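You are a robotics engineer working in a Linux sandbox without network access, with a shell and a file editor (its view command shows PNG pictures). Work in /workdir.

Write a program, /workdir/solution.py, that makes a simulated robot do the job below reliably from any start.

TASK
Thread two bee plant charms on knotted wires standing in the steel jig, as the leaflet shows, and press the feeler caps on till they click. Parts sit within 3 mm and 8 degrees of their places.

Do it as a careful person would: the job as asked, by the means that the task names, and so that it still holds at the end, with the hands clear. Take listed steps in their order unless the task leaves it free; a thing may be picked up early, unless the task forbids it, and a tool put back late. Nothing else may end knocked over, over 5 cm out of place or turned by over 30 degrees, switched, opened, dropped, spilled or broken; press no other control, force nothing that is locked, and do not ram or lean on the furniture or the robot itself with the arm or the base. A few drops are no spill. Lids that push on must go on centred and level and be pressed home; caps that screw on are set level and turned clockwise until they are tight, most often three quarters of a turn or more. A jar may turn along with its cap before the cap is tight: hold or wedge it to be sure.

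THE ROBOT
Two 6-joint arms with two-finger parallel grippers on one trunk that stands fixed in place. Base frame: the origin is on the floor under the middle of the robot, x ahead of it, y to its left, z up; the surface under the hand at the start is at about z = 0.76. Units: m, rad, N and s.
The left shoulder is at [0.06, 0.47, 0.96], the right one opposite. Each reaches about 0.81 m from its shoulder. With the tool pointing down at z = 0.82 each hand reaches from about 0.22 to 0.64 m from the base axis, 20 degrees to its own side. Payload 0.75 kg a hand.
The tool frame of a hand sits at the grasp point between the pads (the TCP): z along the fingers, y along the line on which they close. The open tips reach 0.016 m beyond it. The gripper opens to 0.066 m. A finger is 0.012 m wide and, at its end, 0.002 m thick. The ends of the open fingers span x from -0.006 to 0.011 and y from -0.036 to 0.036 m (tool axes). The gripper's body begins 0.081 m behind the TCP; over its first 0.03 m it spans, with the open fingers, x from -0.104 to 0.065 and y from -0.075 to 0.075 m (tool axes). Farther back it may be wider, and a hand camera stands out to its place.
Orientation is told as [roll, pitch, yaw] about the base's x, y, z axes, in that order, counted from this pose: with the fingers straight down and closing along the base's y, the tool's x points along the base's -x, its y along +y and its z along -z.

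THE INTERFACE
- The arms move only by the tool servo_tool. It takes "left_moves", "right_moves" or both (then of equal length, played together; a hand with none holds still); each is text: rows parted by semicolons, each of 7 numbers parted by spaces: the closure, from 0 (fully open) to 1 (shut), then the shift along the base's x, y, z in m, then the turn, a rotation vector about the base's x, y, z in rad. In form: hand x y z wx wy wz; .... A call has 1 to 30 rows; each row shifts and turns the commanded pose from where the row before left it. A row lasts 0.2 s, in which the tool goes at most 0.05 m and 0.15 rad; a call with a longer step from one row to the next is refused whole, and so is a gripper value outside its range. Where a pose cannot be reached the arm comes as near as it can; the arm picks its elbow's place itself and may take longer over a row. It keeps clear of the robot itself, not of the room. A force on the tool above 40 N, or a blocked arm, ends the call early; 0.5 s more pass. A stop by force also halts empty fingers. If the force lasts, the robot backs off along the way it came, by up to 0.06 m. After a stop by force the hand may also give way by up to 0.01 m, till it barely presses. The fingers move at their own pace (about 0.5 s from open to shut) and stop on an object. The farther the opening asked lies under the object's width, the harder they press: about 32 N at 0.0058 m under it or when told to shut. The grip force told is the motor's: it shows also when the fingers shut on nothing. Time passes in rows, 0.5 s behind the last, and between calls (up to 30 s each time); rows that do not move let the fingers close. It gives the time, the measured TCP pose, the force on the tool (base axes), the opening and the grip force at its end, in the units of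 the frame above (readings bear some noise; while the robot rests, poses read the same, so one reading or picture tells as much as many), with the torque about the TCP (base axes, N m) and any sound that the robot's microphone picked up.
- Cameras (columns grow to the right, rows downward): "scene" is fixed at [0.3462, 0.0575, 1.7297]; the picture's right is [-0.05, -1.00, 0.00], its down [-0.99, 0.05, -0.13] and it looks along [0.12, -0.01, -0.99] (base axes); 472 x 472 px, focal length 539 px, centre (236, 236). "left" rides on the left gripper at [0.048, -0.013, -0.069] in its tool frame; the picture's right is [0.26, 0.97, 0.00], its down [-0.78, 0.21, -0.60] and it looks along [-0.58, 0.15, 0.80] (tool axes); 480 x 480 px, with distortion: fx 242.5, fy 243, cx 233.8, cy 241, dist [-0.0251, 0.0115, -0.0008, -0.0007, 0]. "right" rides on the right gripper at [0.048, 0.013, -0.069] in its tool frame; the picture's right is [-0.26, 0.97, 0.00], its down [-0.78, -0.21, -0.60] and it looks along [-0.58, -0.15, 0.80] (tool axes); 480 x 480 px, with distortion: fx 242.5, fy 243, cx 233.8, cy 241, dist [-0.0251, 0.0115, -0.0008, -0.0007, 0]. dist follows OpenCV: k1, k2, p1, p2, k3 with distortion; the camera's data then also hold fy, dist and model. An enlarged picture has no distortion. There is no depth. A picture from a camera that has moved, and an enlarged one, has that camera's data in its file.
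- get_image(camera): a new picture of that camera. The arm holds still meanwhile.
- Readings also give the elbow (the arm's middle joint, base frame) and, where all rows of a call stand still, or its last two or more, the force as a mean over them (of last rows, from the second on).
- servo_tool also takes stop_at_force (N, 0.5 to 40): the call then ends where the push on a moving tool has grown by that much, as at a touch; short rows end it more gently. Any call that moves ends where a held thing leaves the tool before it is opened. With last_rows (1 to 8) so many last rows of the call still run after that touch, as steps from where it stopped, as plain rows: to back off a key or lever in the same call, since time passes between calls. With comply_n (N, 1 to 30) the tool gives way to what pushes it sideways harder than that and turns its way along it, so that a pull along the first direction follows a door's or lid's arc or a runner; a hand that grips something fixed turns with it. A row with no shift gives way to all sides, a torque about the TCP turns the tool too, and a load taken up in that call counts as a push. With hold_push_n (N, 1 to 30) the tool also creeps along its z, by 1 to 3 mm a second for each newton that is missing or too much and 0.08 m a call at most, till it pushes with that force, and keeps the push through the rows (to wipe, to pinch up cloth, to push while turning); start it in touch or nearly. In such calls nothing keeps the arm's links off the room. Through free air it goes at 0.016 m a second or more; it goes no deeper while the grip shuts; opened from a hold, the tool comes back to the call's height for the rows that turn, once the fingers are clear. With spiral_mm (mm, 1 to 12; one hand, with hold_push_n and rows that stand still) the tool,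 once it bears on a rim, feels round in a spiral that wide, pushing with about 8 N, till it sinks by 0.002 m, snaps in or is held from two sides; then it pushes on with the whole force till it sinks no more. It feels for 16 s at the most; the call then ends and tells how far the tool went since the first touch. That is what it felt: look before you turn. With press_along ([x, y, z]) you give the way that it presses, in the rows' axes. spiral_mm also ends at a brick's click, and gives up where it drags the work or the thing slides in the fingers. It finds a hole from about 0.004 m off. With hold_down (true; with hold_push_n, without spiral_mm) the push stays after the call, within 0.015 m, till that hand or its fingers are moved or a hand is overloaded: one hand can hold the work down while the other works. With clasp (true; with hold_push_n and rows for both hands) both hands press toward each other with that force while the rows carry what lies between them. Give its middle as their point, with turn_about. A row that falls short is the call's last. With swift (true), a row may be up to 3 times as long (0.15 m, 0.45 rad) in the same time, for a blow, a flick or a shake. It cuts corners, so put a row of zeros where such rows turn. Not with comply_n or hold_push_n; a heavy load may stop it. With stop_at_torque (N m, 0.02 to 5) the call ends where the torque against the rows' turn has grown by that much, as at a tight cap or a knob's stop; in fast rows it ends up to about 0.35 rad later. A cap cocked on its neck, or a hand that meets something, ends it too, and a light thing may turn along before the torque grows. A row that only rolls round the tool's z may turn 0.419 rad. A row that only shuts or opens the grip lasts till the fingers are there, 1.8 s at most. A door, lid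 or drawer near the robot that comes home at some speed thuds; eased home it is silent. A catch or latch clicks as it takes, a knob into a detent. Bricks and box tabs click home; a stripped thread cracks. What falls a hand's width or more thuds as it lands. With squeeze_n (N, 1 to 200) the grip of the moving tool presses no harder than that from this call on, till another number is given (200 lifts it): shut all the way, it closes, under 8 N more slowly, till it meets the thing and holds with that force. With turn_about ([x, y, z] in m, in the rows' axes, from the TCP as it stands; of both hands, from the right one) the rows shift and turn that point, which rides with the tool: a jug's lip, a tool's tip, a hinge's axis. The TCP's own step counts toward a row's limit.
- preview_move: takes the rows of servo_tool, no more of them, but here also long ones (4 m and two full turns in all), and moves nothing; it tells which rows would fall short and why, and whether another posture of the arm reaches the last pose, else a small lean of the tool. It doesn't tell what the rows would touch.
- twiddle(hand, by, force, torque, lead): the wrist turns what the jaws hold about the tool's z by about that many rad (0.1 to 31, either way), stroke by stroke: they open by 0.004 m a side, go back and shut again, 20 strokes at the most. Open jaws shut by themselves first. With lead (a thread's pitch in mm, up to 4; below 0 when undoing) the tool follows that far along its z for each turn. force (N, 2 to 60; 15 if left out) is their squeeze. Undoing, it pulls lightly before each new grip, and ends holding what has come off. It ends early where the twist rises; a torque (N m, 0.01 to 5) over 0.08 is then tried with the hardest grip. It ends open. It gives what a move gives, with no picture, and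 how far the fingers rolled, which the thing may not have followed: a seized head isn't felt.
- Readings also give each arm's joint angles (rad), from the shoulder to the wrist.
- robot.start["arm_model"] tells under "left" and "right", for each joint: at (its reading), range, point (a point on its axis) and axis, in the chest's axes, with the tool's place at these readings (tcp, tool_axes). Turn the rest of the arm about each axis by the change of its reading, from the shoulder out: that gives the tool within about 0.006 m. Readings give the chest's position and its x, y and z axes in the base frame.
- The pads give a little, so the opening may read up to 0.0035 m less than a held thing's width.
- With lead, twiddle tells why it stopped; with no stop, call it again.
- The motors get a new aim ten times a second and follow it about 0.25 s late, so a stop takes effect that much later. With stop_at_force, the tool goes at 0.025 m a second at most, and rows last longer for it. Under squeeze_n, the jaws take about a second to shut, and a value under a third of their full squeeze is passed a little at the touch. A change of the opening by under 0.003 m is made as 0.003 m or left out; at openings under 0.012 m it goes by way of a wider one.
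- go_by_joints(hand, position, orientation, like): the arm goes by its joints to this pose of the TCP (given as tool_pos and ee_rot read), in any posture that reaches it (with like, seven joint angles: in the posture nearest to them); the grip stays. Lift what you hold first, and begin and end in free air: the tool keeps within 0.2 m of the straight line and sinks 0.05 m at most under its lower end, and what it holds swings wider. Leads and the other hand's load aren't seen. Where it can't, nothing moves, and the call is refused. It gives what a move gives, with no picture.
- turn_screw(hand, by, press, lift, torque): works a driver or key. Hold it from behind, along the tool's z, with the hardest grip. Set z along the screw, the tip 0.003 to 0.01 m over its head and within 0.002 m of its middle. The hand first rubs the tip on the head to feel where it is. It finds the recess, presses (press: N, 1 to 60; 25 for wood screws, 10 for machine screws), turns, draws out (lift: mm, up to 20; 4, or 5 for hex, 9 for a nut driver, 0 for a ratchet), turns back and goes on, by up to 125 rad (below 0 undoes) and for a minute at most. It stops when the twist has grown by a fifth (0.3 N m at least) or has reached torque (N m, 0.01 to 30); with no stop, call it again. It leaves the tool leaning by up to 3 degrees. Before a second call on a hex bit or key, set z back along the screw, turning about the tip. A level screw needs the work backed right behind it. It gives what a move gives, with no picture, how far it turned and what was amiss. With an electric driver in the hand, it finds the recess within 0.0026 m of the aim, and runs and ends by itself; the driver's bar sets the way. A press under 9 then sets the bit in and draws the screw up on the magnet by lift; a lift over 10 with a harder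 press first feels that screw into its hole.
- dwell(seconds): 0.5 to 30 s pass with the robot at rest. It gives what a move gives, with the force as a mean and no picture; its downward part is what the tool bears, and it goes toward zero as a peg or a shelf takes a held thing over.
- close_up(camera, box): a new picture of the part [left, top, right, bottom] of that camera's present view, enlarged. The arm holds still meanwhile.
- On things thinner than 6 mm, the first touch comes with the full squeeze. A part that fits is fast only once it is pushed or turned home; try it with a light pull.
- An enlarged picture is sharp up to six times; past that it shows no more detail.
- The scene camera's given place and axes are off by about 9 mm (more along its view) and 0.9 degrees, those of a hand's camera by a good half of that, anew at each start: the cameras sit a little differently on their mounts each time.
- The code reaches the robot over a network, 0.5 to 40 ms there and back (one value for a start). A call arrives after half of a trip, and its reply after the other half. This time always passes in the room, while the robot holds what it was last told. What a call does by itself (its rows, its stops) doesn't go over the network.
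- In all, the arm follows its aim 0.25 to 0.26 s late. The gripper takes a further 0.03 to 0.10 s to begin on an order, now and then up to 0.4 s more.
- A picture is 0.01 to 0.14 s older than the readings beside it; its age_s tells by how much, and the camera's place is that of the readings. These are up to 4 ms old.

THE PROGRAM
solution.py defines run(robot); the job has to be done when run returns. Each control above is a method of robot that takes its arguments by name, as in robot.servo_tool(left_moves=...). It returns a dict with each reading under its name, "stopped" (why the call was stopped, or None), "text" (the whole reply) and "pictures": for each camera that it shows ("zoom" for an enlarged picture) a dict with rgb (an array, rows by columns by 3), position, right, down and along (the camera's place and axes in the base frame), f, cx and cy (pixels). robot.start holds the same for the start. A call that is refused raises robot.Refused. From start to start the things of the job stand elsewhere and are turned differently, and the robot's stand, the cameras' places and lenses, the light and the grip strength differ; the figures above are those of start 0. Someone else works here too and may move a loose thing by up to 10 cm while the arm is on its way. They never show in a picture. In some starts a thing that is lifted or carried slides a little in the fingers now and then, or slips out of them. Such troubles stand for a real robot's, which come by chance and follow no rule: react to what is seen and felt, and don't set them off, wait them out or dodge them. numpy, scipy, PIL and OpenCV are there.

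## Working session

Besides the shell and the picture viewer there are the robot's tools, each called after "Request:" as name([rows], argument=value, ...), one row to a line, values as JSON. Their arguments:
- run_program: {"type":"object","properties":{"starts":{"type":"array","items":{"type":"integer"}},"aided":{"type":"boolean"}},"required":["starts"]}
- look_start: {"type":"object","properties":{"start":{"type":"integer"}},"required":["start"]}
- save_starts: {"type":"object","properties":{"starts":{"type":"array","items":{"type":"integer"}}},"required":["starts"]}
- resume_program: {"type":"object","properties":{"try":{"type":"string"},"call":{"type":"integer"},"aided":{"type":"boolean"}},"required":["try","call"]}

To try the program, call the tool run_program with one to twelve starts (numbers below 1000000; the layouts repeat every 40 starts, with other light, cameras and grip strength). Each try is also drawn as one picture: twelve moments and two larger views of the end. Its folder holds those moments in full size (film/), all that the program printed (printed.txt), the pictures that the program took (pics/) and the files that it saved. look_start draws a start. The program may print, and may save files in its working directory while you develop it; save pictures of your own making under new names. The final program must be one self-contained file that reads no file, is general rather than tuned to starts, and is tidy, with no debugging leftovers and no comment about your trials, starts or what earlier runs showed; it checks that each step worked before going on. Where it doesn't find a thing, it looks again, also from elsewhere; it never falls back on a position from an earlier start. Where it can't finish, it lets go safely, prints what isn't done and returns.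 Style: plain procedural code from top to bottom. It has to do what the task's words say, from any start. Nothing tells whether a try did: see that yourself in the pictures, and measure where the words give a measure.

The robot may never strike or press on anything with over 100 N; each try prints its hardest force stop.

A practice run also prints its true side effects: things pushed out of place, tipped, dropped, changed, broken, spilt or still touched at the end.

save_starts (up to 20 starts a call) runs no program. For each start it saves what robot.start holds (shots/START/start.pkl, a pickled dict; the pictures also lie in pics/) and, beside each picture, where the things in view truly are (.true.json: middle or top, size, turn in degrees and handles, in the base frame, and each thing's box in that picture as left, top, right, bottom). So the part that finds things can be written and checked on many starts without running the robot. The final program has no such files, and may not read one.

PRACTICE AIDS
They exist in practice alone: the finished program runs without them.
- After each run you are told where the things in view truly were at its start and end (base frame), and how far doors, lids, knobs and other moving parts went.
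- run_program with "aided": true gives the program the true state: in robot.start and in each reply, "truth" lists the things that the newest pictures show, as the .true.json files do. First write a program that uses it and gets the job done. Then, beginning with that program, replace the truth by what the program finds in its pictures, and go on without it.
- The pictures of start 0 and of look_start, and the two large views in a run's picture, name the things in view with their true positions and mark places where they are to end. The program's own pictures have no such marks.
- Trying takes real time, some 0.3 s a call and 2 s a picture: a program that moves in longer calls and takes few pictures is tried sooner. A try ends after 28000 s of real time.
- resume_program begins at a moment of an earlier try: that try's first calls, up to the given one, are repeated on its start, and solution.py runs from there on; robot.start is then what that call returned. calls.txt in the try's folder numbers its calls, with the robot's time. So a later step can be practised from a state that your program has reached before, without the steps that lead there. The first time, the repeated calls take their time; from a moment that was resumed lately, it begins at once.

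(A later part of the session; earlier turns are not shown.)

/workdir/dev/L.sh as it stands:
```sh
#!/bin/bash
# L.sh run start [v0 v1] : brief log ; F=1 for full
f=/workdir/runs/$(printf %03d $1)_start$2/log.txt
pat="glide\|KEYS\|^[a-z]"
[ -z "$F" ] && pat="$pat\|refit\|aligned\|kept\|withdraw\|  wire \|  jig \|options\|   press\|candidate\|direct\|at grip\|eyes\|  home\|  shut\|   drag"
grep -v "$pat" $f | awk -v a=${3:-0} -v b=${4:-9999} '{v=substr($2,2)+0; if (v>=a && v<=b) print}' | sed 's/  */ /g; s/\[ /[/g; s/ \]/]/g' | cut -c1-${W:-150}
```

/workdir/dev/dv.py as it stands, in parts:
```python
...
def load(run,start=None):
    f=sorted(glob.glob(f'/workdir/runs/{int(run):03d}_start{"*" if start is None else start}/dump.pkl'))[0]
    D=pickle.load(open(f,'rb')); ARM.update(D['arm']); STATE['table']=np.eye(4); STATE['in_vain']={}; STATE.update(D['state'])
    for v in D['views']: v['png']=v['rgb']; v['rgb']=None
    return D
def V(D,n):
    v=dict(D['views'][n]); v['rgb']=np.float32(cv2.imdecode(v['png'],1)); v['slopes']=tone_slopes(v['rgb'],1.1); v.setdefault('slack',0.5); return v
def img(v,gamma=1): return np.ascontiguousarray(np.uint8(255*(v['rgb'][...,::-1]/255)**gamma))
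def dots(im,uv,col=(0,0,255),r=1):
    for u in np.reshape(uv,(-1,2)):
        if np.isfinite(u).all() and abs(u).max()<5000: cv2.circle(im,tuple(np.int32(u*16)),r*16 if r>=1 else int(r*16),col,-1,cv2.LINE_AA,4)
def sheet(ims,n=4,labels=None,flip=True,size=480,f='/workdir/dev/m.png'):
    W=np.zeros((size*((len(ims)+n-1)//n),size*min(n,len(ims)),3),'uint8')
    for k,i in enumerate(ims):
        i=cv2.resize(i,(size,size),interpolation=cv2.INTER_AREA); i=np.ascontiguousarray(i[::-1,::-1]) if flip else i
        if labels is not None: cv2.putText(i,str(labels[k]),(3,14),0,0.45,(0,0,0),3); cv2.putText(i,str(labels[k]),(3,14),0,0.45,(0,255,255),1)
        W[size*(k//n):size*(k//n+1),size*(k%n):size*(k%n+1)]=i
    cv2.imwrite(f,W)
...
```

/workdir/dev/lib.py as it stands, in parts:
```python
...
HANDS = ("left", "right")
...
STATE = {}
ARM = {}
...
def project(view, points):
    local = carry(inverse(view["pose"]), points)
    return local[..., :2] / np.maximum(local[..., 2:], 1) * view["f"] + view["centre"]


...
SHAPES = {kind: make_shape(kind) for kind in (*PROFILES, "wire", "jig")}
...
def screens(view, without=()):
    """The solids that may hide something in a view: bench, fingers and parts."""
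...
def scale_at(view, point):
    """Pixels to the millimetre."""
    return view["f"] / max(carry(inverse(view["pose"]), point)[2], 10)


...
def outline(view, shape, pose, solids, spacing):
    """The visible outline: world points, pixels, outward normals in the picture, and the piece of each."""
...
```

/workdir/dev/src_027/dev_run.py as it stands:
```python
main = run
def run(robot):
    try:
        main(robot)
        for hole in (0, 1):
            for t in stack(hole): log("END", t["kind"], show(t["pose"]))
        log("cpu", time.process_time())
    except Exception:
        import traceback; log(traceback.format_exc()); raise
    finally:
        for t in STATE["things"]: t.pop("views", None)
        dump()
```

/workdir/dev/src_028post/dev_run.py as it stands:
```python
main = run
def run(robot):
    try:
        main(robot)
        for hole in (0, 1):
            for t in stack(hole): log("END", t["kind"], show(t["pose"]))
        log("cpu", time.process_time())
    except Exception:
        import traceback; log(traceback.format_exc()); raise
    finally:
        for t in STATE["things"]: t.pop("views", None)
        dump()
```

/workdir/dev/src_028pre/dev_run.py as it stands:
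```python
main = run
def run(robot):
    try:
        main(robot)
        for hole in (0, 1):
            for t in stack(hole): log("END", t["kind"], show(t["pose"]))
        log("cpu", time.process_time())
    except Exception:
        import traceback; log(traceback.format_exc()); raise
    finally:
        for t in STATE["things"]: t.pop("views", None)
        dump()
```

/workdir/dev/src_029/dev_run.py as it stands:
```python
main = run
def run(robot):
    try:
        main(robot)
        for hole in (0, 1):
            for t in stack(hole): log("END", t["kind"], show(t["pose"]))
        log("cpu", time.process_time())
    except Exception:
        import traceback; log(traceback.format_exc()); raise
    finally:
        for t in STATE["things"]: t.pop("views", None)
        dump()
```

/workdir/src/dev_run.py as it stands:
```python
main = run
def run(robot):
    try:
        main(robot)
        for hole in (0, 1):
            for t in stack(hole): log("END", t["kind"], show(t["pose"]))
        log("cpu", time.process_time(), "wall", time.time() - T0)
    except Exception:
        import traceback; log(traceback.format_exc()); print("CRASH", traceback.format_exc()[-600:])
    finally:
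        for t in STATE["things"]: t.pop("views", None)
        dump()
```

```bash
cd /workdir; F=1 W=190 dev/L.sh 30 27 243 260 | grep -v "glide\|withdraw\|aligned\|  wire\|kept"; F=1 W=190 dev/L.sh 30 27 | grep "inspect head\|eyes" | head -12; echo; F=1 W=190 dev/L.sh 30 31 236 251 | grep -v "glide\|withdraw\|aligned\|  wire\|kept";  F=1 W=190 dev/L.sh 30 31 | grep "inspect head\|eyes" | head -12
```

```text
2567.7 v244 refit wings [15.88 36.61 135.19] yaw -0.1 tilt 0.5 [0.13 -0.53 0.16 0.1 -0.02 -0.02] [0.88 0.66] 180
2567.7 v244 SLID
2567.7 v244 wire [15.91 37.07 139.09] yaw 0.2 tilt 2.2 [0.82 0.76] [39.6 46.8] 44
2567.7 v244 in True [0.13 -0.43 -4.04] [-1.2, -2.5, 2.0]
2574.6 v244 home [10.65 36.05 114.85] yaw -0.2 tilt 0.5 [-0.3, -3.1, 2.4]
2603.5 v246 inspect wings [9.47 35. 111.86] yaw 2.2 tilt 0.8 0.84 [0.87 0.79] 219 [26. 0. 3. 6. 6. 41. 40. 50. 46.]
2603.5 v246 ===== head 0 408 wall 2928
2603.5 v246 options [(0.6, 'left', array([-116., 193.]), 0), (1.5, 'left', array([-116., 193.]), 1), (0.8, 'left', array([-70., 262.]), 0), (1.7, 'left', array([-70., 262.]), 1)]
2603.5 v246 grasp head left [-69.52 262.39 7.39] yaw 64.2 tilt 80.6 width 13 open 22 cost 0.6 tool z [-0.36 0.05 -0.93] x [-0.85 0.39 0.35]
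2629.7 v247 refit head [-69.95 262.49 7.03] yaw 64.4 tilt 80.8 [-0.16 0.23 0.14 -0.43 0.1 -0.35] [0.85] 59
2634.8 v248 refit head [-69.84 262.6 7.35] yaw 63.3 tilt 80.1 [-0.39 -0.58 -0.77 0.15 0.1 0.03] [0.85] 55
2637.9 v248 at grip [-1.28 -0.22 0.22] [-6.7, 4.6, 3.0]
2639.6 v248 shut 12.5 11.7
2659.8 v251 refit head [-51.62 50.39 206.1] yaw 178.6 tilt 112.1 [0.58 -1.79 1.7 0.16 -0.34 -0.9] [0.8 0.42 0.88] 91
2659.8 v251 refit head [-51.67 50.41 206.1] yaw 178.5 tilt 111.9 [25.39 -5.12 0.46 0.14 -0.07 -1.21] [0.78 0.42 0.89] 90
2659.8 v251 refit head [-52.15 50.6 206.5] yaw -151.9 tilt 107.6 [-24.19 -45.89 12.67 -0.43 -0.5 -0.33] [0.65 0.5 0.72] 97
2659.8 v251 refit head [-51.44 50.19 206.55] yaw 177.8 tilt 122.1 [38.6 -13.95 -1.97 0.36 -0.17 -1.15] [0.67 0.57 0.82] 88
2659.8 v251 refit head [-51.67 50.33 206.69] yaw 167.3 tilt 43.3 [32.24 -36.19 25.84 -0.01 -1.17 -0.14] [0.68 0.47 0.58] 84
2659.8 v251 refit head [-51.52 50.27 206.24] yaw -173.9 tilt 159.2 [-13.1 -0.55 -1.25 0.25 -0.16 -1.85] [0.76 0.58 0.53] 57
2659.8 v251 refit head [-52.02 50.1 206.38] yaw 167.1 tilt 33.1 [19.31 -32.06 21.27 -0.43 -1.76 -0.63] [0.63 0.52 0.54] 76
2659.8 v251 refit head [-51.96 50.18 206.33] yaw -130.7 tilt 130.8 [1.5 -36.14 40.24 -0.25 -0.47 -2.1] [0.72 0.46 0.66] 76
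2659.8 v251 refit head [-52.02 50.1 206.31] yaw 166.9 tilt 32.9 [-4.74 -32.08 15.85 -0.49 -2. -1.] [0.62 0.5 0.55] 75
2659.8 v251 studied [-52.15 50.6 206.5] yaw -151.9 tilt 107.6 [44.59 -6.3 23.66 -0.3 0.32 0.46] [0.65 0.5 0.72] 97 [31. 22. 9. 25. 10.]
2659.8 v251 direct 0.9386059745259057
2659.8 v251 thread head left 0 0 tool z [0.77 -0.25 -0.58] x [-0.52 0.27 -0.81]
2694.5 v253 refit head [13.72 38.61 155.22] yaw -1.0 tilt 11.4 [-10.91 -4.71 -1.97 -1.51 0.08 0.09] [0.72 0.68] 64
2694.5 v253 SLID
2694.5 v253 refit wings [8.9 34.86 111.95] yaw 1.1 tilt 1.0 [-0.28 -0.37 -1.12 -0.58 -0.14 0.09] [0.81 0.84] 138
2694.5 v253 wire [9.05 34.69 135.17] yaw 0.2 tilt 1.0 [0.83 0.75] [38.4 27.2] 34
2701.5 v255 refit head [8.39 34.43 148.75] yaw -0.8 tilt 3.1 [2.83 0.81 -0.87 0.02 0.02 0.11] [0.75 0.76] 70
2701.5 v255 refit wings [8.7 34.68 112.12] yaw 1.4 tilt 0.9 [-0.23 0.12 -0.88 -0.75 -0.18 -0.17] [0.87 0.86] 208
2701.5 v255 wire [8.38 34.9 135.46] yaw 0.2 tilt 1.4 [0.73 0.76] [32.8 27.6] 28
2710.7 v257 refit head [7.99 35.58 136.67] yaw -1.2 tilt 5.1 [4.92 1.71 -1.37 -0.04 0.04 0.12] [0.75 0.7] 67
2710.7 v257 refit wings [7.98 36.23 111.85] yaw 1.3 tilt 1.7 [-0.98 -0.24 -0.92 -0.95 1.21 -0.42] [0.87 0.86] 209
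2710.7 v257 wire [7.39 36.82 135.23] yaw 0.2 tilt 2.0 [0.76 0.75] [22.4 16.8] 19
2710.7 v257 in True [0.65 -1.29 -4.72] [1.1, -2.5, 2.2]
2717.9 v257 home [9.91 32.6 124.6] yaw -0.4 tilt 0.7 [-0.5, -0.6, 2.5]
2745.8 v259 inspect head [12.73 33.04 121.73] yaw 56.5 tilt 1.5 0.86 [0.82 0.9] 119 [42. 0. 15. 21. 41.]
2745.8 v259 reseat head is turned by 56 degrees 3.020408163265508
2745.8 v259 grasp head right [12.73 33.04 121.73] yaw 56.5 tilt 1.5 width 13 open 22 cost 0.0 tool z [-0.12 0.51 -0.85] x [0.22 -0.82 -0.52]
2757.2 v260 refit head [12.02 32.97 122.25] yaw 57.0 tilt 0.8 [-0.77 0.4 0.45 -0.71 -0.06 0.53] [0.84] 66
 144.1 v22 inspect head [-119.74 191.32 7.04] yaw -109.1 tilt 1.0 0.81 [0.86 0.74] 117 [51. 0. 21. 18. 27.]
 182.9 v26 inspect head [-111.95 -15.07 4.6] yaw 67.4 tilt 147.9 0.4 [0.41 0.38] 20 [9. 6. 0. 5. 0.]
 199.2 v28 inspect head [-112.73 -22.65 3.91] yaw 81.4 tilt 86.7 0.32 [0.35 0.28] 4 [-3. 9. -2. -4. 4.]
 247.1 v34 inspect head [81.94 97.73 16.81] yaw 105.3 tilt 15.3 0.85 [0.83 0.84] 90 [53. 0. 21. 4. 13.]
 262.3 v35 eyes [82.08 97.7 16.69] yaw 106.9 tilt 15.4 0.82 [79. 0. 28. 7. 28.]
 270.3 v36 eyes [82.04 97.68 16.76] yaw 107.6 tilt 15.4 0.8 [101. 0. 36. 11. 27.]
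 583.5 v62 inspect head [-115.63 193.23 6.44] yaw -103.2 tilt 1.1 0.8 [0.81 0.78] 115 [50. 0. 22. 15. 28.]
 605.6 v64 inspect head [81.94 98.07 16.73] yaw -14.6 tilt 99.0 0.6 [0.5 0.72] 70 [44. 6. 2. 3. 15.]
 629.2 v66 inspect head [81.95 97.61 16.23] yaw -16.0 tilt 15.4 0.7 [0.67 0.72] 71 [34. 0. 19. 5. 13.]
 640.5 v67 eyes [81.92 97.65 16.3] yaw -22.9 tilt 14.4 0.65 [53. 0. 33. 8. 13.]
 651.4 v68 eyes [81.91 97.38 16.46] yaw -28.9 tilt 14.6 0.65 [71. 0. 41. 19. 15.]
 663.8 v69 eyes [81.9 97.43 16.48] yaw 106.4 tilt 14.8 0.78 [97. 0. 50. 15. 25.]

2283.1 v236 eyes [82.24 -239.83 6.42] yaw 92.6 tilt 0.9 0.73 [76. 0. 25. 32. 13.]
2283.1 v236 options [(inf, 'left', array([92., 117.]), 0), (inf, 'left', array([92., 117.]), 1), (2.4, 'right', array([82., -240.]), 0), (2.0, 'right', array([82., -240.]), 1)]
2283.1 v236 grasp head right [82.24 -239.83 6.42] yaw 92.6 tilt 0.9 width 13 open 22 cost 0.6 tool z [-0.03 0.51 -0.86] x [0.04 -0.86 -0.51]
2299.0 v237 refit head [82.1 -239.86 6.71] yaw 91.7 tilt 1.8 [-1.72 1.39 -0.96 -0.14 -0.03 0.3] [0.66] 44
2301.1 v238 refit head [82.18 -239.8 6.76] yaw 92.2 tilt 1.2 [1.43 -0.56 0.52 0.06 -0.11 0.22] [0.7] 48
2305.0 v238 at grip [-0.47 2.37 -0.02] [-6.0, -1.1, 1.9]
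2318.9 v239 refit head [82.23 -239.79 6.66] yaw 92.5 tilt 2.3 [1.68 -0.94 0.3 0.03 -0.15 0.04] [0.69] 47
2324.0 v239 at grip [-0.1 -0.18 0.2] [1.5, 0.2, 1.8]
2325.6 v239 shut 12.8 11.1
2352.5 v242 refit head [-81.07 49.94 202.32] yaw 134.9 tilt 111.2 [1.24 -0.38 -0.2 0.22 -0.29 0.19] [0.71 0.62 0.73] 121
2352.5 v242 studied [-81.07 49.94 202.32] yaw 134.9 tilt 111.2 [-0.03 1.09 -0.74 0.17 0.07 -0.36] [0.71 0.62 0.73] 121 [49. 21. 13. 44. -6.]
2352.5 v242 direct 0.9671285553102201
2352.5 v242 thread head right 1 0 tool z [0.47 0.02 -0.88] x [-0.88 0.04 -0.47]
2378.4 v244 refit head [11.59 -30.47 158.99] yaw -0.6 tilt 2.4 [1.26 1.85 -0.76 -0.06 0.05 -0.09] [0.7 0.88] 70
2378.4 v244 refit wings [9.24 -33.56 112.03] yaw -0.3 tilt 1.8 [0.16 -0.4 0.8 -1.01 0.8 -0.37] [0.86 0.85] 164
2378.4 v244 wire [9.22 -33. 135.35] yaw 0.4 tilt 1.3 [0.75 0.79] [19.6 50.] 35
2388.6 v246 refit head [9.28 -32.78 148.29] yaw 0.1 tilt 3.0 [1.8 2.23 0.09 -0.07 0.07 -0.11] [0.69 0.87] 69
2388.6 v246 refit wings [9.3 -33.61 112.26] yaw -0.3 tilt 1.8 [-0.31 -0.35 0.71 -0.35 -0.31 -0.02] [0.87 0.84] 187
2388.6 v246 wire [9.42 -32.99 136.46] yaw 0.4 tilt 1.3 [0.68 0.72] [21.2 52.4] 31
2400.7 v248 refit head [8.63 -32.76 135.21] yaw 0.0 tilt 2.7 [1.32 2.24 0. -0.06 0.05 -0.12] [0.7 0.75] 65
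2400.7 v248 refit wings [9.17 -33.12 111.93] yaw -0.3 tilt 1.9 [-0.43 -0.59 0.76 -0.65 0.19 -0.36] [0.88 0.85] 183
2400.7 v248 wire [9.05 -32.57 132.66] yaw 0.4 tilt 1.5 [0.68 0.74] [9.6 34.] 20
2400.7 v248 in True [-0.19 -0.17 -5.96] [-3.0, -3.1, 0.3]
2405.9 v248 home [11.1 -33.71 125.93] yaw 0.4 tilt 1.8 [0.7, 1.7, 0.4]
2433.5 v250 inspect head [12.04 -32.51 121.25] yaw 56.8 tilt 0.5 0.77 [0.81 0.71] 91 [46. 0. 14. 4. 28.]
2443.3 v251 eyes [11.36 -32.27 121.69] yaw 57.5 tilt 0.8 0.8 [66. 0. 18. 24. 46.]
2443.3 v251 reseat head is turned by 57 degrees 0.8673469387757123
2443.3 v251 grasp head right [11.36 -32.27 121.69] yaw 57.5 tilt 0.8 width 13 open 22 cost 0.0 tool z [-0.16 0.58 -0.8] x [0.21 -0.77 -0.6]
 153.8 v22 inspect head [94.78 118.78 7.29] yaw -4.2 tilt 94.3 0.72 [0.69 0.74] 85 [49. 5. 9. 8. 14.]
 164.0 v23 eyes [94.76 119.42 7.33] yaw -64.1 tilt 3.3 0.63 [66. 0. 5. 2. 30.]
 179.6 v24 eyes [94.83 119.04 7.37] yaw -5.1 tilt 93.4 0.62 [78. 14. 16. 5. 18.]
 190.4 v25 eyes [94.8 119.25 7.45] yaw -63.8 tilt 165.6 0.63 [95. 11. 0. 44. 16.]
 230.6 v29 inspect head [-118.65 140.4 3.52] yaw -24.1 tilt 22.8 0.37 [0.29 0.48] 15 [-6. 0. 3. 3. 15.]
 263.2 v33 inspect head [93.92 -235.06 6.33] yaw 92.7 tilt 0.6 0.73 [0.76 0.69] 100 [54. 0. 18. 18. 9.]
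 270.1 v34 eyes [93.88 -235.05 6.35] yaw 148.6 tilt 0.6 0.76 [75. 0. 26. 18. 30.]
 445.2 v48 inspect head [104.97 137.06 6.41] yaw -4.7 tilt 105.4 0.59 [0.53 0.66] 57 [35. 4. 3. 13. 2.]
 468.7 v50 inspect head [103.93 134.68 7.38] yaw -77.8 tilt 100.1 0.84 [0.77 0.88] 108 [48. 0. 18. 29. 13.]
 486.8 v52 inspect head [126.77 -217.99 6.6] yaw 97.1 tilt 0.4 0.74 [0.78 0.69] 105 [55. 0. 19. 26. 5.]
 492.6 v53 eyes [126.78 -217.89 6.48] yaw 152.4 tilt 0.3 0.76 [74. 0. 27. 12. 38.]
2257.2 v233 inspect head [91.85 116.62 7.38] yaw -91.0 tilt 98.1 0.84 [0.83 0.84] 98 [40. 17. 0. 30. 11.]
```

```bash
cd /workdir/dev; cat > hd.py <<'E'
from dv import *
import sys
ims=[];lab=[]
for st,ns in ((31,[234,235,236,237,240,241,242,22,23,24,25,33]),(27,[247,249,250,251,252,253,63,64,65,66,67,68])):
    D=load(30,st); STATE['things']=[]
    for n in ns:
        v=V(D,n); im=img(v,0.7)
        for h in HANDS: ARM[h].update(v['cal'][h])
        ms=[m for m in v.get('marks',[]) if m[0]=='head']
        if ms:
            k,T,o,sc=ms[0]; px,_,pc=outline(v,SHAPES[k],T,screens(v),0.7)[1:]; s=scale_at(v,T[:3,3]); dots(im,(px+o*s)[pc>0],(0,0,255),1)
            c=project(v,T[:3,3]); im=cv2.getRectSubPix(im,(int(22*s),)*2,tuple(map(float,c)))
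        ims.append(im); lab.append(f'{st}:{n}')
sheet(ims,6,lab,size=300)
E
python hd.py
```

```text
(no output)
```

View /workdir/dev/m.png

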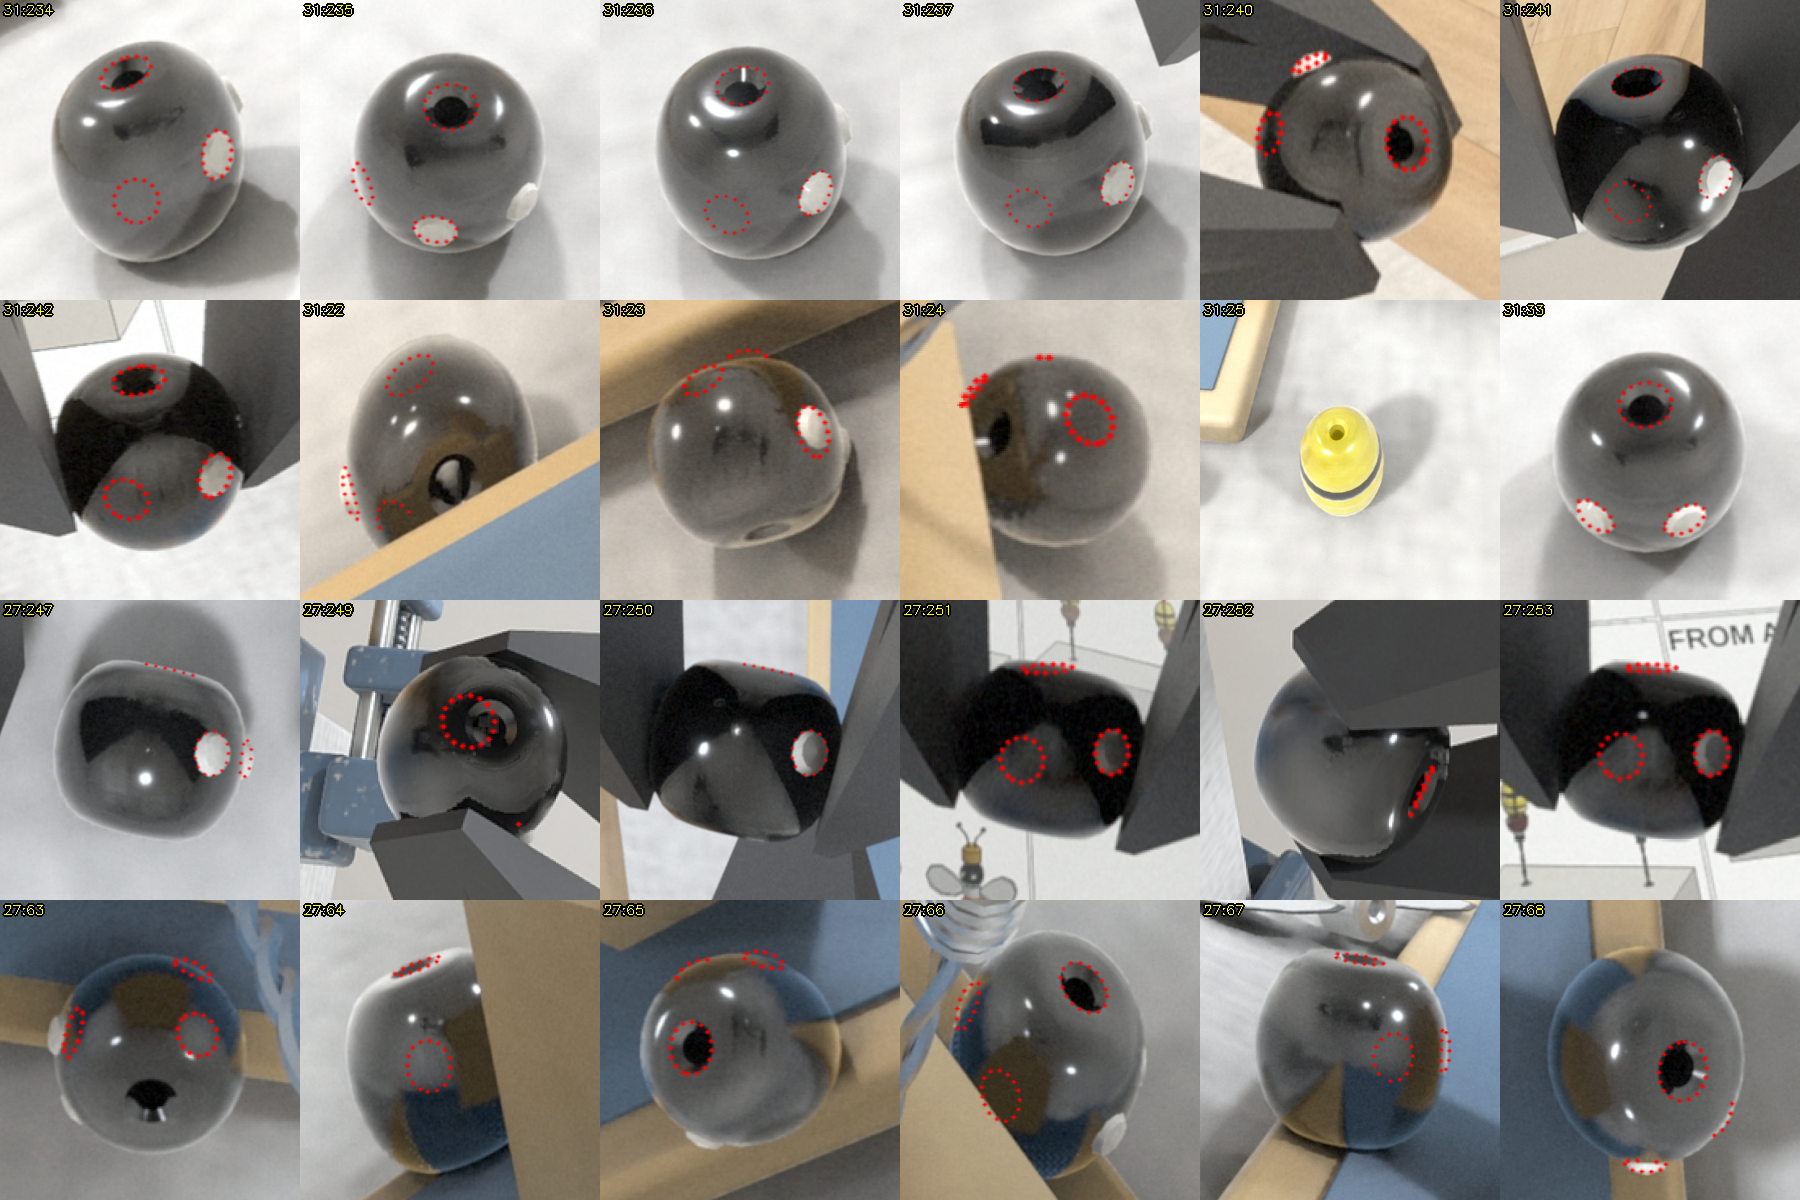

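```bash
cd /workdir; F=1 W=170 dev/L.sh 30 25 268 314 | grep -v "withdraw\|aligned\|glide"; cd dev; python dv.py 30 25 "list(range(278,284))+list(range(300,312))" 0.85 320
```

```text
2516.9 v268 inspect head [11.16 -38.74 121.63] yaw 0.4 tilt 2.4 0.84 [0.88 0.77] 125 [47. 0. 12. 35. 31.]
2516.9 v268 ===== cap 0 343 wall 2825
2532.2 v270 inspect cap [91.96 157.64 6.86] yaw -19.2 tilt 78.7 0.81 [0.81 0.8] 119 [42. 10. 6. 10. 10. 7. 25. 8.]
2550.7 v272 inspect cap [-149.76 -164.91 6.5] yaw 30.1 tilt 105.0 0.85 [0.83 0.84] 146 [49. 16. 14. 12. 10. 4. 21. 19.]
2550.7 v272 options [(inf, 'left', array([92., 158.]), 0), (inf, 'left', array([92., 158.]), 1), (5.0, 'right', array([-150., -165.]), 0), (2.1, 'right', array([-150., -1
2550.7 v272 grasp cap right [-149.76 -164.91 6.5] yaw 30.1 tilt 105.0 width 11 open 20 cost 1.2 tool z [-0.43 -0.25 -0.87] x [-0.75 -0.44 0.5]
2572.5 v273 refit cap [-150.29 -165.52 6.48] yaw 30.8 tilt 104.8 [-0.12 -0.24 -0.09 -0.53 -0.61 -0.02] [0.86] 58
2576.7 v274 refit cap [-150.49 -165.74 6.7] yaw 25.9 tilt 104.5 [1.2 0.31 -0.26 -0.2 -0.22 0.18] [0.84] 56
2579.7 v274 at grip [-0.61 0.28 0.37] [-4.1, -4.6, 1.4]
2580.8 v274 shut 10.1 32.6
2603.9 v277 refit cap [-64.89 -65.6 204.63] yaw -68.4 tilt 117.3 [-0.01 0.3 1.29 0.31 -0.77 1.17] [0.91 0.91 0.81] 158
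2603.9 v277 studied [-64.89 -65.6 204.63] yaw -68.4 tilt 117.3 [1.09 -0. -0.74 0.2 0.01 -1.42] [0.91 0.91 0.81] 158 [39. 39. 25. 20. 10. 2. 11. 10.]
2603.9 v277 direct 0.51006012600631
2603.9 v277 thread cap right 1 180 tool z [0.96 -0.02 -0.27] x [-0.27 0.03 -0.96]
2626.6 v279 refit cap [12.7 -37.42 159.39] yaw 179.6 tilt 0.3 [-0.21 -0.05 -0.21 1.33 -0.02 0.22] [0.87 0.56] 55
2626.6 v279 kept [0.83 0.38] 42 [0.16 -0.72]
2626.6 v279 SLID
2626.6 v279 refit head [10.4 -39.08 121.35] yaw -0.1 tilt 2.3 [0.03 0.17 -0.52 -0.76 -0.34 -0.27] [0.9 0.37] 70
2626.6 v279 wire [8.49 -39.13 135.42] yaw -0.6 tilt 1.6 [0.77 0.65] [34.4 20.4] 25
2638.4 v281 refit cap [9.22 -40.69 146.63] yaw 177.5 tilt 2.2 [1.1 0.52 -1.68 0.61 -0.21 0.1] [0.88 0.7] 72
2638.4 v281 kept [0.88 0.65] 69 [0.08 -0.43]
2638.4 v281 refit head [10.66 -39.16 121.35] yaw 0.1 tilt 1.7 [0.53 0.5 -0.28 1.92 -0.29 -0.92] [0.93 0.73] 99
2638.4 v281 wire [10.32 -39.51 135.32] yaw -0.6 tilt 2.1 [0.82 0.82] [26.4 18.4] 25
2642.8 v283 refit cap [10.61 -39.65 137.33] yaw 166.1 tilt 5.4 [0.53 -4.14 -13.06 1.51 0.13 0.81] [0.8 0.66] 68
2642.8 v283 kept [0.79 0.22] 26 [0.13 -0.11]
2642.8 v283 SLID
2642.8 v283 refit head [10.8 -39.7 121.57] yaw -0.2 tilt 3.0 [0.58 -2.18 -0.51 0.45 -0.49 -0.71] [0.9 0.55] 73
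2642.8 v283 wire [10.8 -39.82 133.96] yaw -0.6 tilt 1.5 [0.74 0.74] [12.8 9.2] 11
2642.8 v283 in True [0.29 0.32 -3.16] [-0.6, -1.7, 1.1]
2642.8 v283 press [10.61 -39.65 137.33] [-0.6, -1.7, 1.1] 
2645.4 v283 press [11.19 -39.98 135.85] [-2.1, -1.5, 4.0] 
2646.5 v283 press [11.3 -39.95 135.62] [-1.6, -3.4, 6.4] 
2647.7 v283 press [11.31 -39.97 135.64] [-0.9, -0.9, 8.1] 
2648.8 v283 TEXT ['heard: snap']
2648.8 v283 press [11.48 -40.28 134.65] [0.1, -0.2, 10.9] snap
2649.9 v283 home [11.57 -40.07 134.85] yaw 166.2 tilt 5.4 [1.9, 1.0, -0.4]
2683.3 v284 fell short left [1.01 0.97 0.69 -0.57 1.29 2.55] [1.01 0.94 0.76 -0.58 1.24 2.57] clock: 2683.3
2689.1 v285 inspect cap [11.15 -39.42 133.83] yaw -0.1 tilt 2.0 0.85 [0.84 0.84] 122 [42. 0. 5. 9. 7. 8. 26. 25.]
2689.1 v285 ===== cap 1 374 wall 3040
2689.1 v285 options [(inf, 'left', array([92., 158.]), 0)]
2689.1 v285 slides cap [(-1.5, array([-25., 16.])), (-1.2, array([-23., -20.])), (-0.8, array([-17., 11.])), (-0.3, array([-15., -13.])), (12.0, array([17., -11.])), (12.
2689.1 v285 SLIDE [-25.31 16.11 0.] left 0.1 [54. 89. 24.] tool z [0. -0.34 -0.94] x [0. -0.94 0.34]
2712.7 v285 block [51.94 90.3 17.31] 22.0
2712.7 v285 drag [-31.21 19.87 0.] -89.9 [-5.6, 3.2, 5.3] [0.01, -0.08, 0.07] 22.0
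2714.3 v285 drag [-31.08 19.76 0.04] -89.7 [5.0, -2.2, 6.2] [0.07, 0.07, -0.02] 22.0
2715.8 v285 drag [-30.95 19.41 -0.21] -89.5 [14.4, -6.2, 2.5] [0.15, 0.23, -0.03] 22.0
2717.3 v285 drag [-27.58 17.84 -0.19] -89.0 [14.9, -8.4, 0.9] [0.15, 0.07, 0.12] 22.0
2718.8 v285 drag [-23.65 15.93 -0.11] -88.6 [14.1, -8.6, 1.3] [0.15, -0.02, 0.25] 22.0
2720.3 v285 drag [-19.66 14.11 -0.12] -88.2 [11.8, -7.2, 0.5] [-0.06, -0.32, 0.49] 22.0
2721.8 v285 drag [-17.02 12.58 -0.31] -88.1 [14.6, -8.5, 0.4] [0.16, -0.01, 0.27] 22.0
2723.3 v285 drag [-13.21 10.53 -0.17] -87.7 [14.7, -8.4, 0.1] [0.16, -0.05, 0.4] 22.0
2724.9 v285 drag [-8.36 8.03 -0.16] -87.6 [13.8, -9.8, 0.3] [0.11, -0.02, 0.43] 22.0
2726.4 v285 drag [-4.66 5.9 -0.25] -87.4 [15.2, -9.2, 0.4] [0.14, -0.04, 0.47] 22.0
2727.9 v285 drag [-2.13 4.47 -0.1] -87.1 [14.4, -8.7, 0.0] [0.09, -0.02, 0.49] 22.0
2729.4 v285 drag [1.34 2.39 -0.24] -86.9 [14.7, -8.3, -0.1] [0.16, -0.01, 0.52] 22.0
2730.7 v285 board now [-23.73 17.51 -0.] yaw 2.5 tilt 0.0 []
2788.2 v292 follow -1.86 -0.4 2.0 [1. 0.9 10.7 1.3 2. 0.8 9.4]
2788.2 v292 board now [-23.2 15.58 -0.] yaw 4.4 tilt 0.0 []
2806.4 v294 inspect cap [128.95 134.43 6.88] yaw -25.6 tilt 82.4 0.84 [0.84 0.83] 128 [47. 8. 10. 15. 8. 5. 26. 8.]
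2806.4 v294 options [(5.3, 'left', array([129., 134.]), 0)]
2806.4 v294 grasp cap left [128.95 134.43 6.88] yaw -25.6 tilt 82.4 width 11 open 20 cost 2.0 tool z [0.34 0.38 -0.86] x [-0.39 -0.78 -0.49]
2823.2 v295 refit cap [129.47 135.03 6.57] yaw -25.6 tilt 82.6 [0.12 -0.11 0.07 0.52 0.6 -0.3] [0.85] 71
2826.4 v296 refit cap [129.31 134.75 6.93] yaw -25.4 tilt 82.3 [-0.29 0.09 0.06 0.02 0.17 -0.19] [0.84] 70
2831.3 v296 at grip [1.21 0.58 0.4] [-8.3, 6.1, 3.6]
2838.3 v297 refit cap [129.36 134.83 7.01] yaw -25.3 tilt 82.3 [-0.02 0.04 0.07 0.12 0.25 -0.07] [0.84] 70
2851.4 v297 at grip [-0.05 0.83 1.04] [2.1, -3.6, 7.2]
2852.5 v297 shut 9.799999999999999 33.2
2881.1 v300 refit cap [-98.57 -93.93 188.16] yaw 132.2 tilt 117.0 [-1.14 0.52 -0.19 -0.12 0.17 -0.39] [0.83 0.82 0.78] 160
2881.1 v300 studied [-98.57 -93.93 188.16] yaw 132.2 tilt 117.0 [0.56 -1.1 0.3 0.43 -0.03 0.09] [0.83 0.82 0.78] 160 [41. 14. 11. 16. 14. 7. 28. 30.]
2881.1 v300 direct 3.785392026121996
2881.1 v300 thread cap left 0 0 tool z [-0.41 -0.68 -0.6] x [-0.31 -0.52 0.8]
2902.6 v302 refit cap [11.03 30.42 164.61] yaw -0.4 tilt 1.3 [-0.87 0.18 0.34 0.05 -0.16 0.16] [0.8 0.82] 72
2902.6 v302 kept [0.8 0.82] 72 [-0.15 -0.11]
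2902.6 v302 refit head [14.17 30.1 123.31] yaw -0.6 tilt 1.2 [-1.67 -0.55 -0.67 2.78 -1.26 1.09] [0.81 0.78] 43
2902.6 v302 wire [14.22 29.58 138.12] yaw -0.4 tilt 2.7 [0. 0.58] [0. 19.2] 6
2906.9 v304 refit cap [15.24 28.9 147.18] yaw -0.0 tilt 0.4 [-0.53 -0.27 0.36 0.1 -0.11 0.07] [0.76 0.77] 86
2906.9 v304 kept [0.75 0.77] 84 [-0.07 -0.15]
2906.9 v304 refit head [14.2 30.01 123.52] yaw -0.8 tilt 1.7 [-1.62 0.01 -0.88 0.07 -0.13 1.31] [0.83 0.79] 65
2906.9 v304 wire [14.17 29.7 138.07] yaw -0.4 tilt 2.3 [0.27 0.58] [0.4 19.6] 6
2915.6 v306 refit cap [15.48 28.24 136.5] yaw -0.5 tilt 0.9 [-0.34 -0.33 0.21 0.1 -0.07 0.1] [0.76 0.74] 84
2915.6 v306 kept [0.77 0.74] 84 [-0.17 -0.12]
2915.6 v306 refit head [14.91 28.45 123.09] yaw -0.9 tilt 2.7 [-0.02 0.26 -1. 0.75 -1.6 0.88] [0.75 0.76] 43
2915.6 v306 wire [14.57 29.79 132.6] yaw -0.4 tilt 2.5 [0. 0.43] [0. 2.8] 1
2915.6 v306 in False [0.77 -1.38 -4.05] [3.3, -1.0, 4.2]
2926.4 v308 refit cap [15.45 28.18 159.48] yaw -1.0 tilt 1.4 [-0.83 0.06 0.09 0.08 -0.17 0.16] [0.8 0.84] 73
2926.4 v308 kept [0.8 0.84] 73 [-0.13 -0.13]
2926.4 v308 refit head [14.8 28.86 123.48] yaw -0.4 tilt 1.1 [-1.2 -0.78 -0.56 0.64 -1.19 1.27] [0.76 0.79] 65
2926.4 v308 wire [15.68 27.4 137.63] yaw -0.3 tilt 3.7 [0.31 0.57] [3.6 18.4] 6
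2937.2 v310 refit cap [15.01 28.23 146.84] yaw -1.1 tilt 2.3 [-0.58 -0.25 -0.03 0.09 -0.14 0.06] [0.77 0.82] 89
2937.2 v310 kept [0.76 0.8] 87 [-0.07 -0.13]
2937.2 v310 refit head [14.89 28.76 123.44] yaw -0.5 tilt 1.5 [-2.07 -0.69 -0.68 0.14 -0.16 1.29] [0.83 0.81] 66
2937.2 v310 wire [15.31 27.92 137.46] yaw -0.3 tilt 3.4 [0.21 0.57] [0.4 18.] 6
2947.8 v312 refit cap [15.11 27.18 136.69] yaw -1.6 tilt 2.8 [-0.27 -0.29 -0.05 0.13 -0.03 0.23] [0.77 0.78] 87
2947.8 v312 kept [0.76 0.79] 87 [-0.16 -0.1]
2947.8 v312 refit head [14.84 27.14 122.97] yaw -0.4 tilt 3.1 [-0.68 0.19 -0.66 0.01 -1.68 0.84] [0.79 0.81] 48
2947.8 v312 wire [14.98 28.13 132.52] yaw -0.3 tilt 3.4 [0. 0.4] [0. 3.2] 1
2947.8 v312 in False [-0.18 -1.15 -3.89] [0.7, -0.2, 5.1]
2958.4 v314 refit cap [14.42 27.33 157.16] yaw -1.6 tilt 2.9 [-0.89 -0.03 -0. 0.07 -0.2 0.12] [0.8 0.79] 73
2958.4 v314 kept [0.8 0.81] 72 [-0.13 -0.11]
2958.4 v314 refit head [14.48 29.64 123.61] yaw -2.9 tilt 9.4 [0.9 6.54 -3.24 -0.35 0.81 1.47] [0.8 0.77] 73
2958.4 v314 wire [14.96 28.73 137.49] yaw -0.2 tilt 3.2 [0.31 0.66] [5.2 18.4] 8
```

View /workdir/dev/m.png

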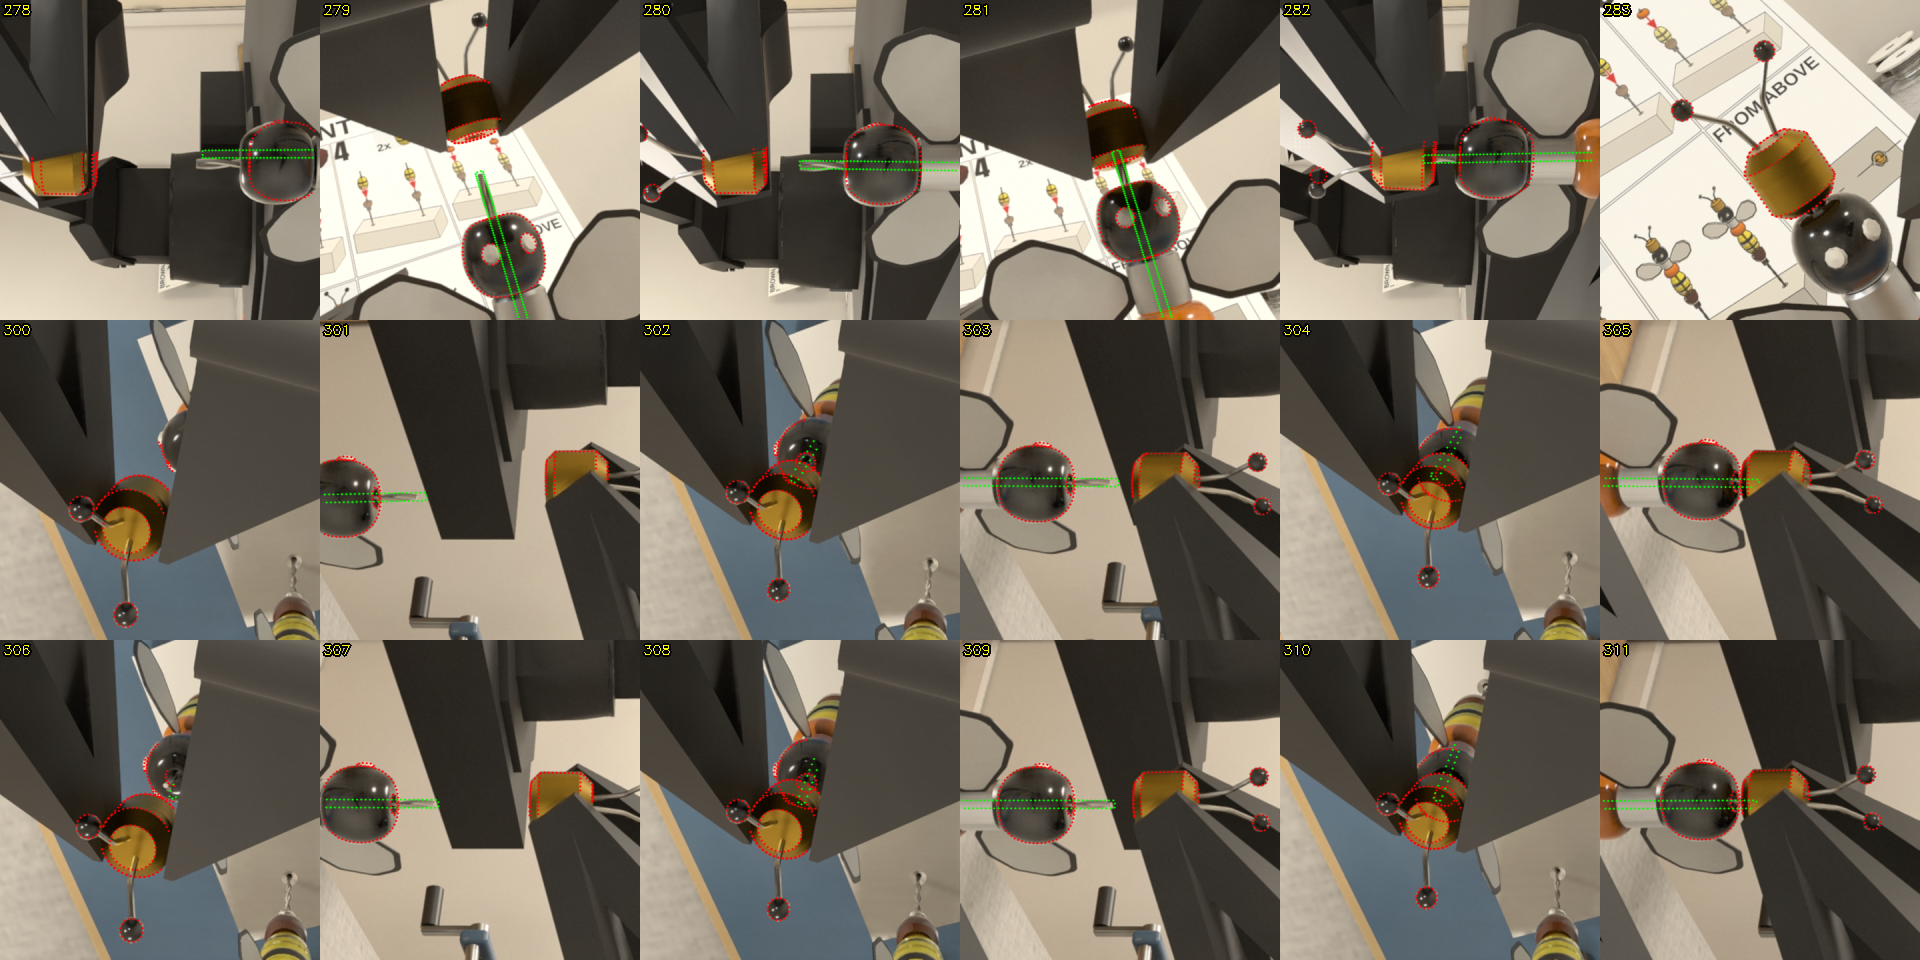

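```bash
cd /workdir; ls; wc -l src/*; cat build.sh
```

```text
__pycache__
build.sh
dev
pics
runs
shots
solution.py
src
start0
   328 src/10_base.py
   180 src/15_room.py
   308 src/20_camera.py
   143 src/25_shapes.py
   263 src/30_fit.py
   245 src/35_survey.py
   196 src/40_grips.py
   264 src/50_handle.py
   117 src/52_board.py
   226 src/55_thread.py
   188 src/60_run.py
    32 src/dev_hooks.py
    12 src/dev_run.py
  2502 total
#!/bin/bash
# build.sh exp.py : dev build with hooks ; build.sh : dev build of whole ; build.sh final : stripped
cd /workdir
if [ "$1" = final ]; then cat src/[0-9]*.py | grep -v '#DEV$' > solution.py
elif [ -n "$1" ]; then cat src/[0-9]*.py src/dev_hooks.py "$@" > solution.py
else cat src/[0-9]*.py src/dev_hooks.py src/dev_run.py > solution.py; fi
cat src/[0-9]*.py src/dev_hooks.py > dev/lib.py
python -m py_compile solution.py
```

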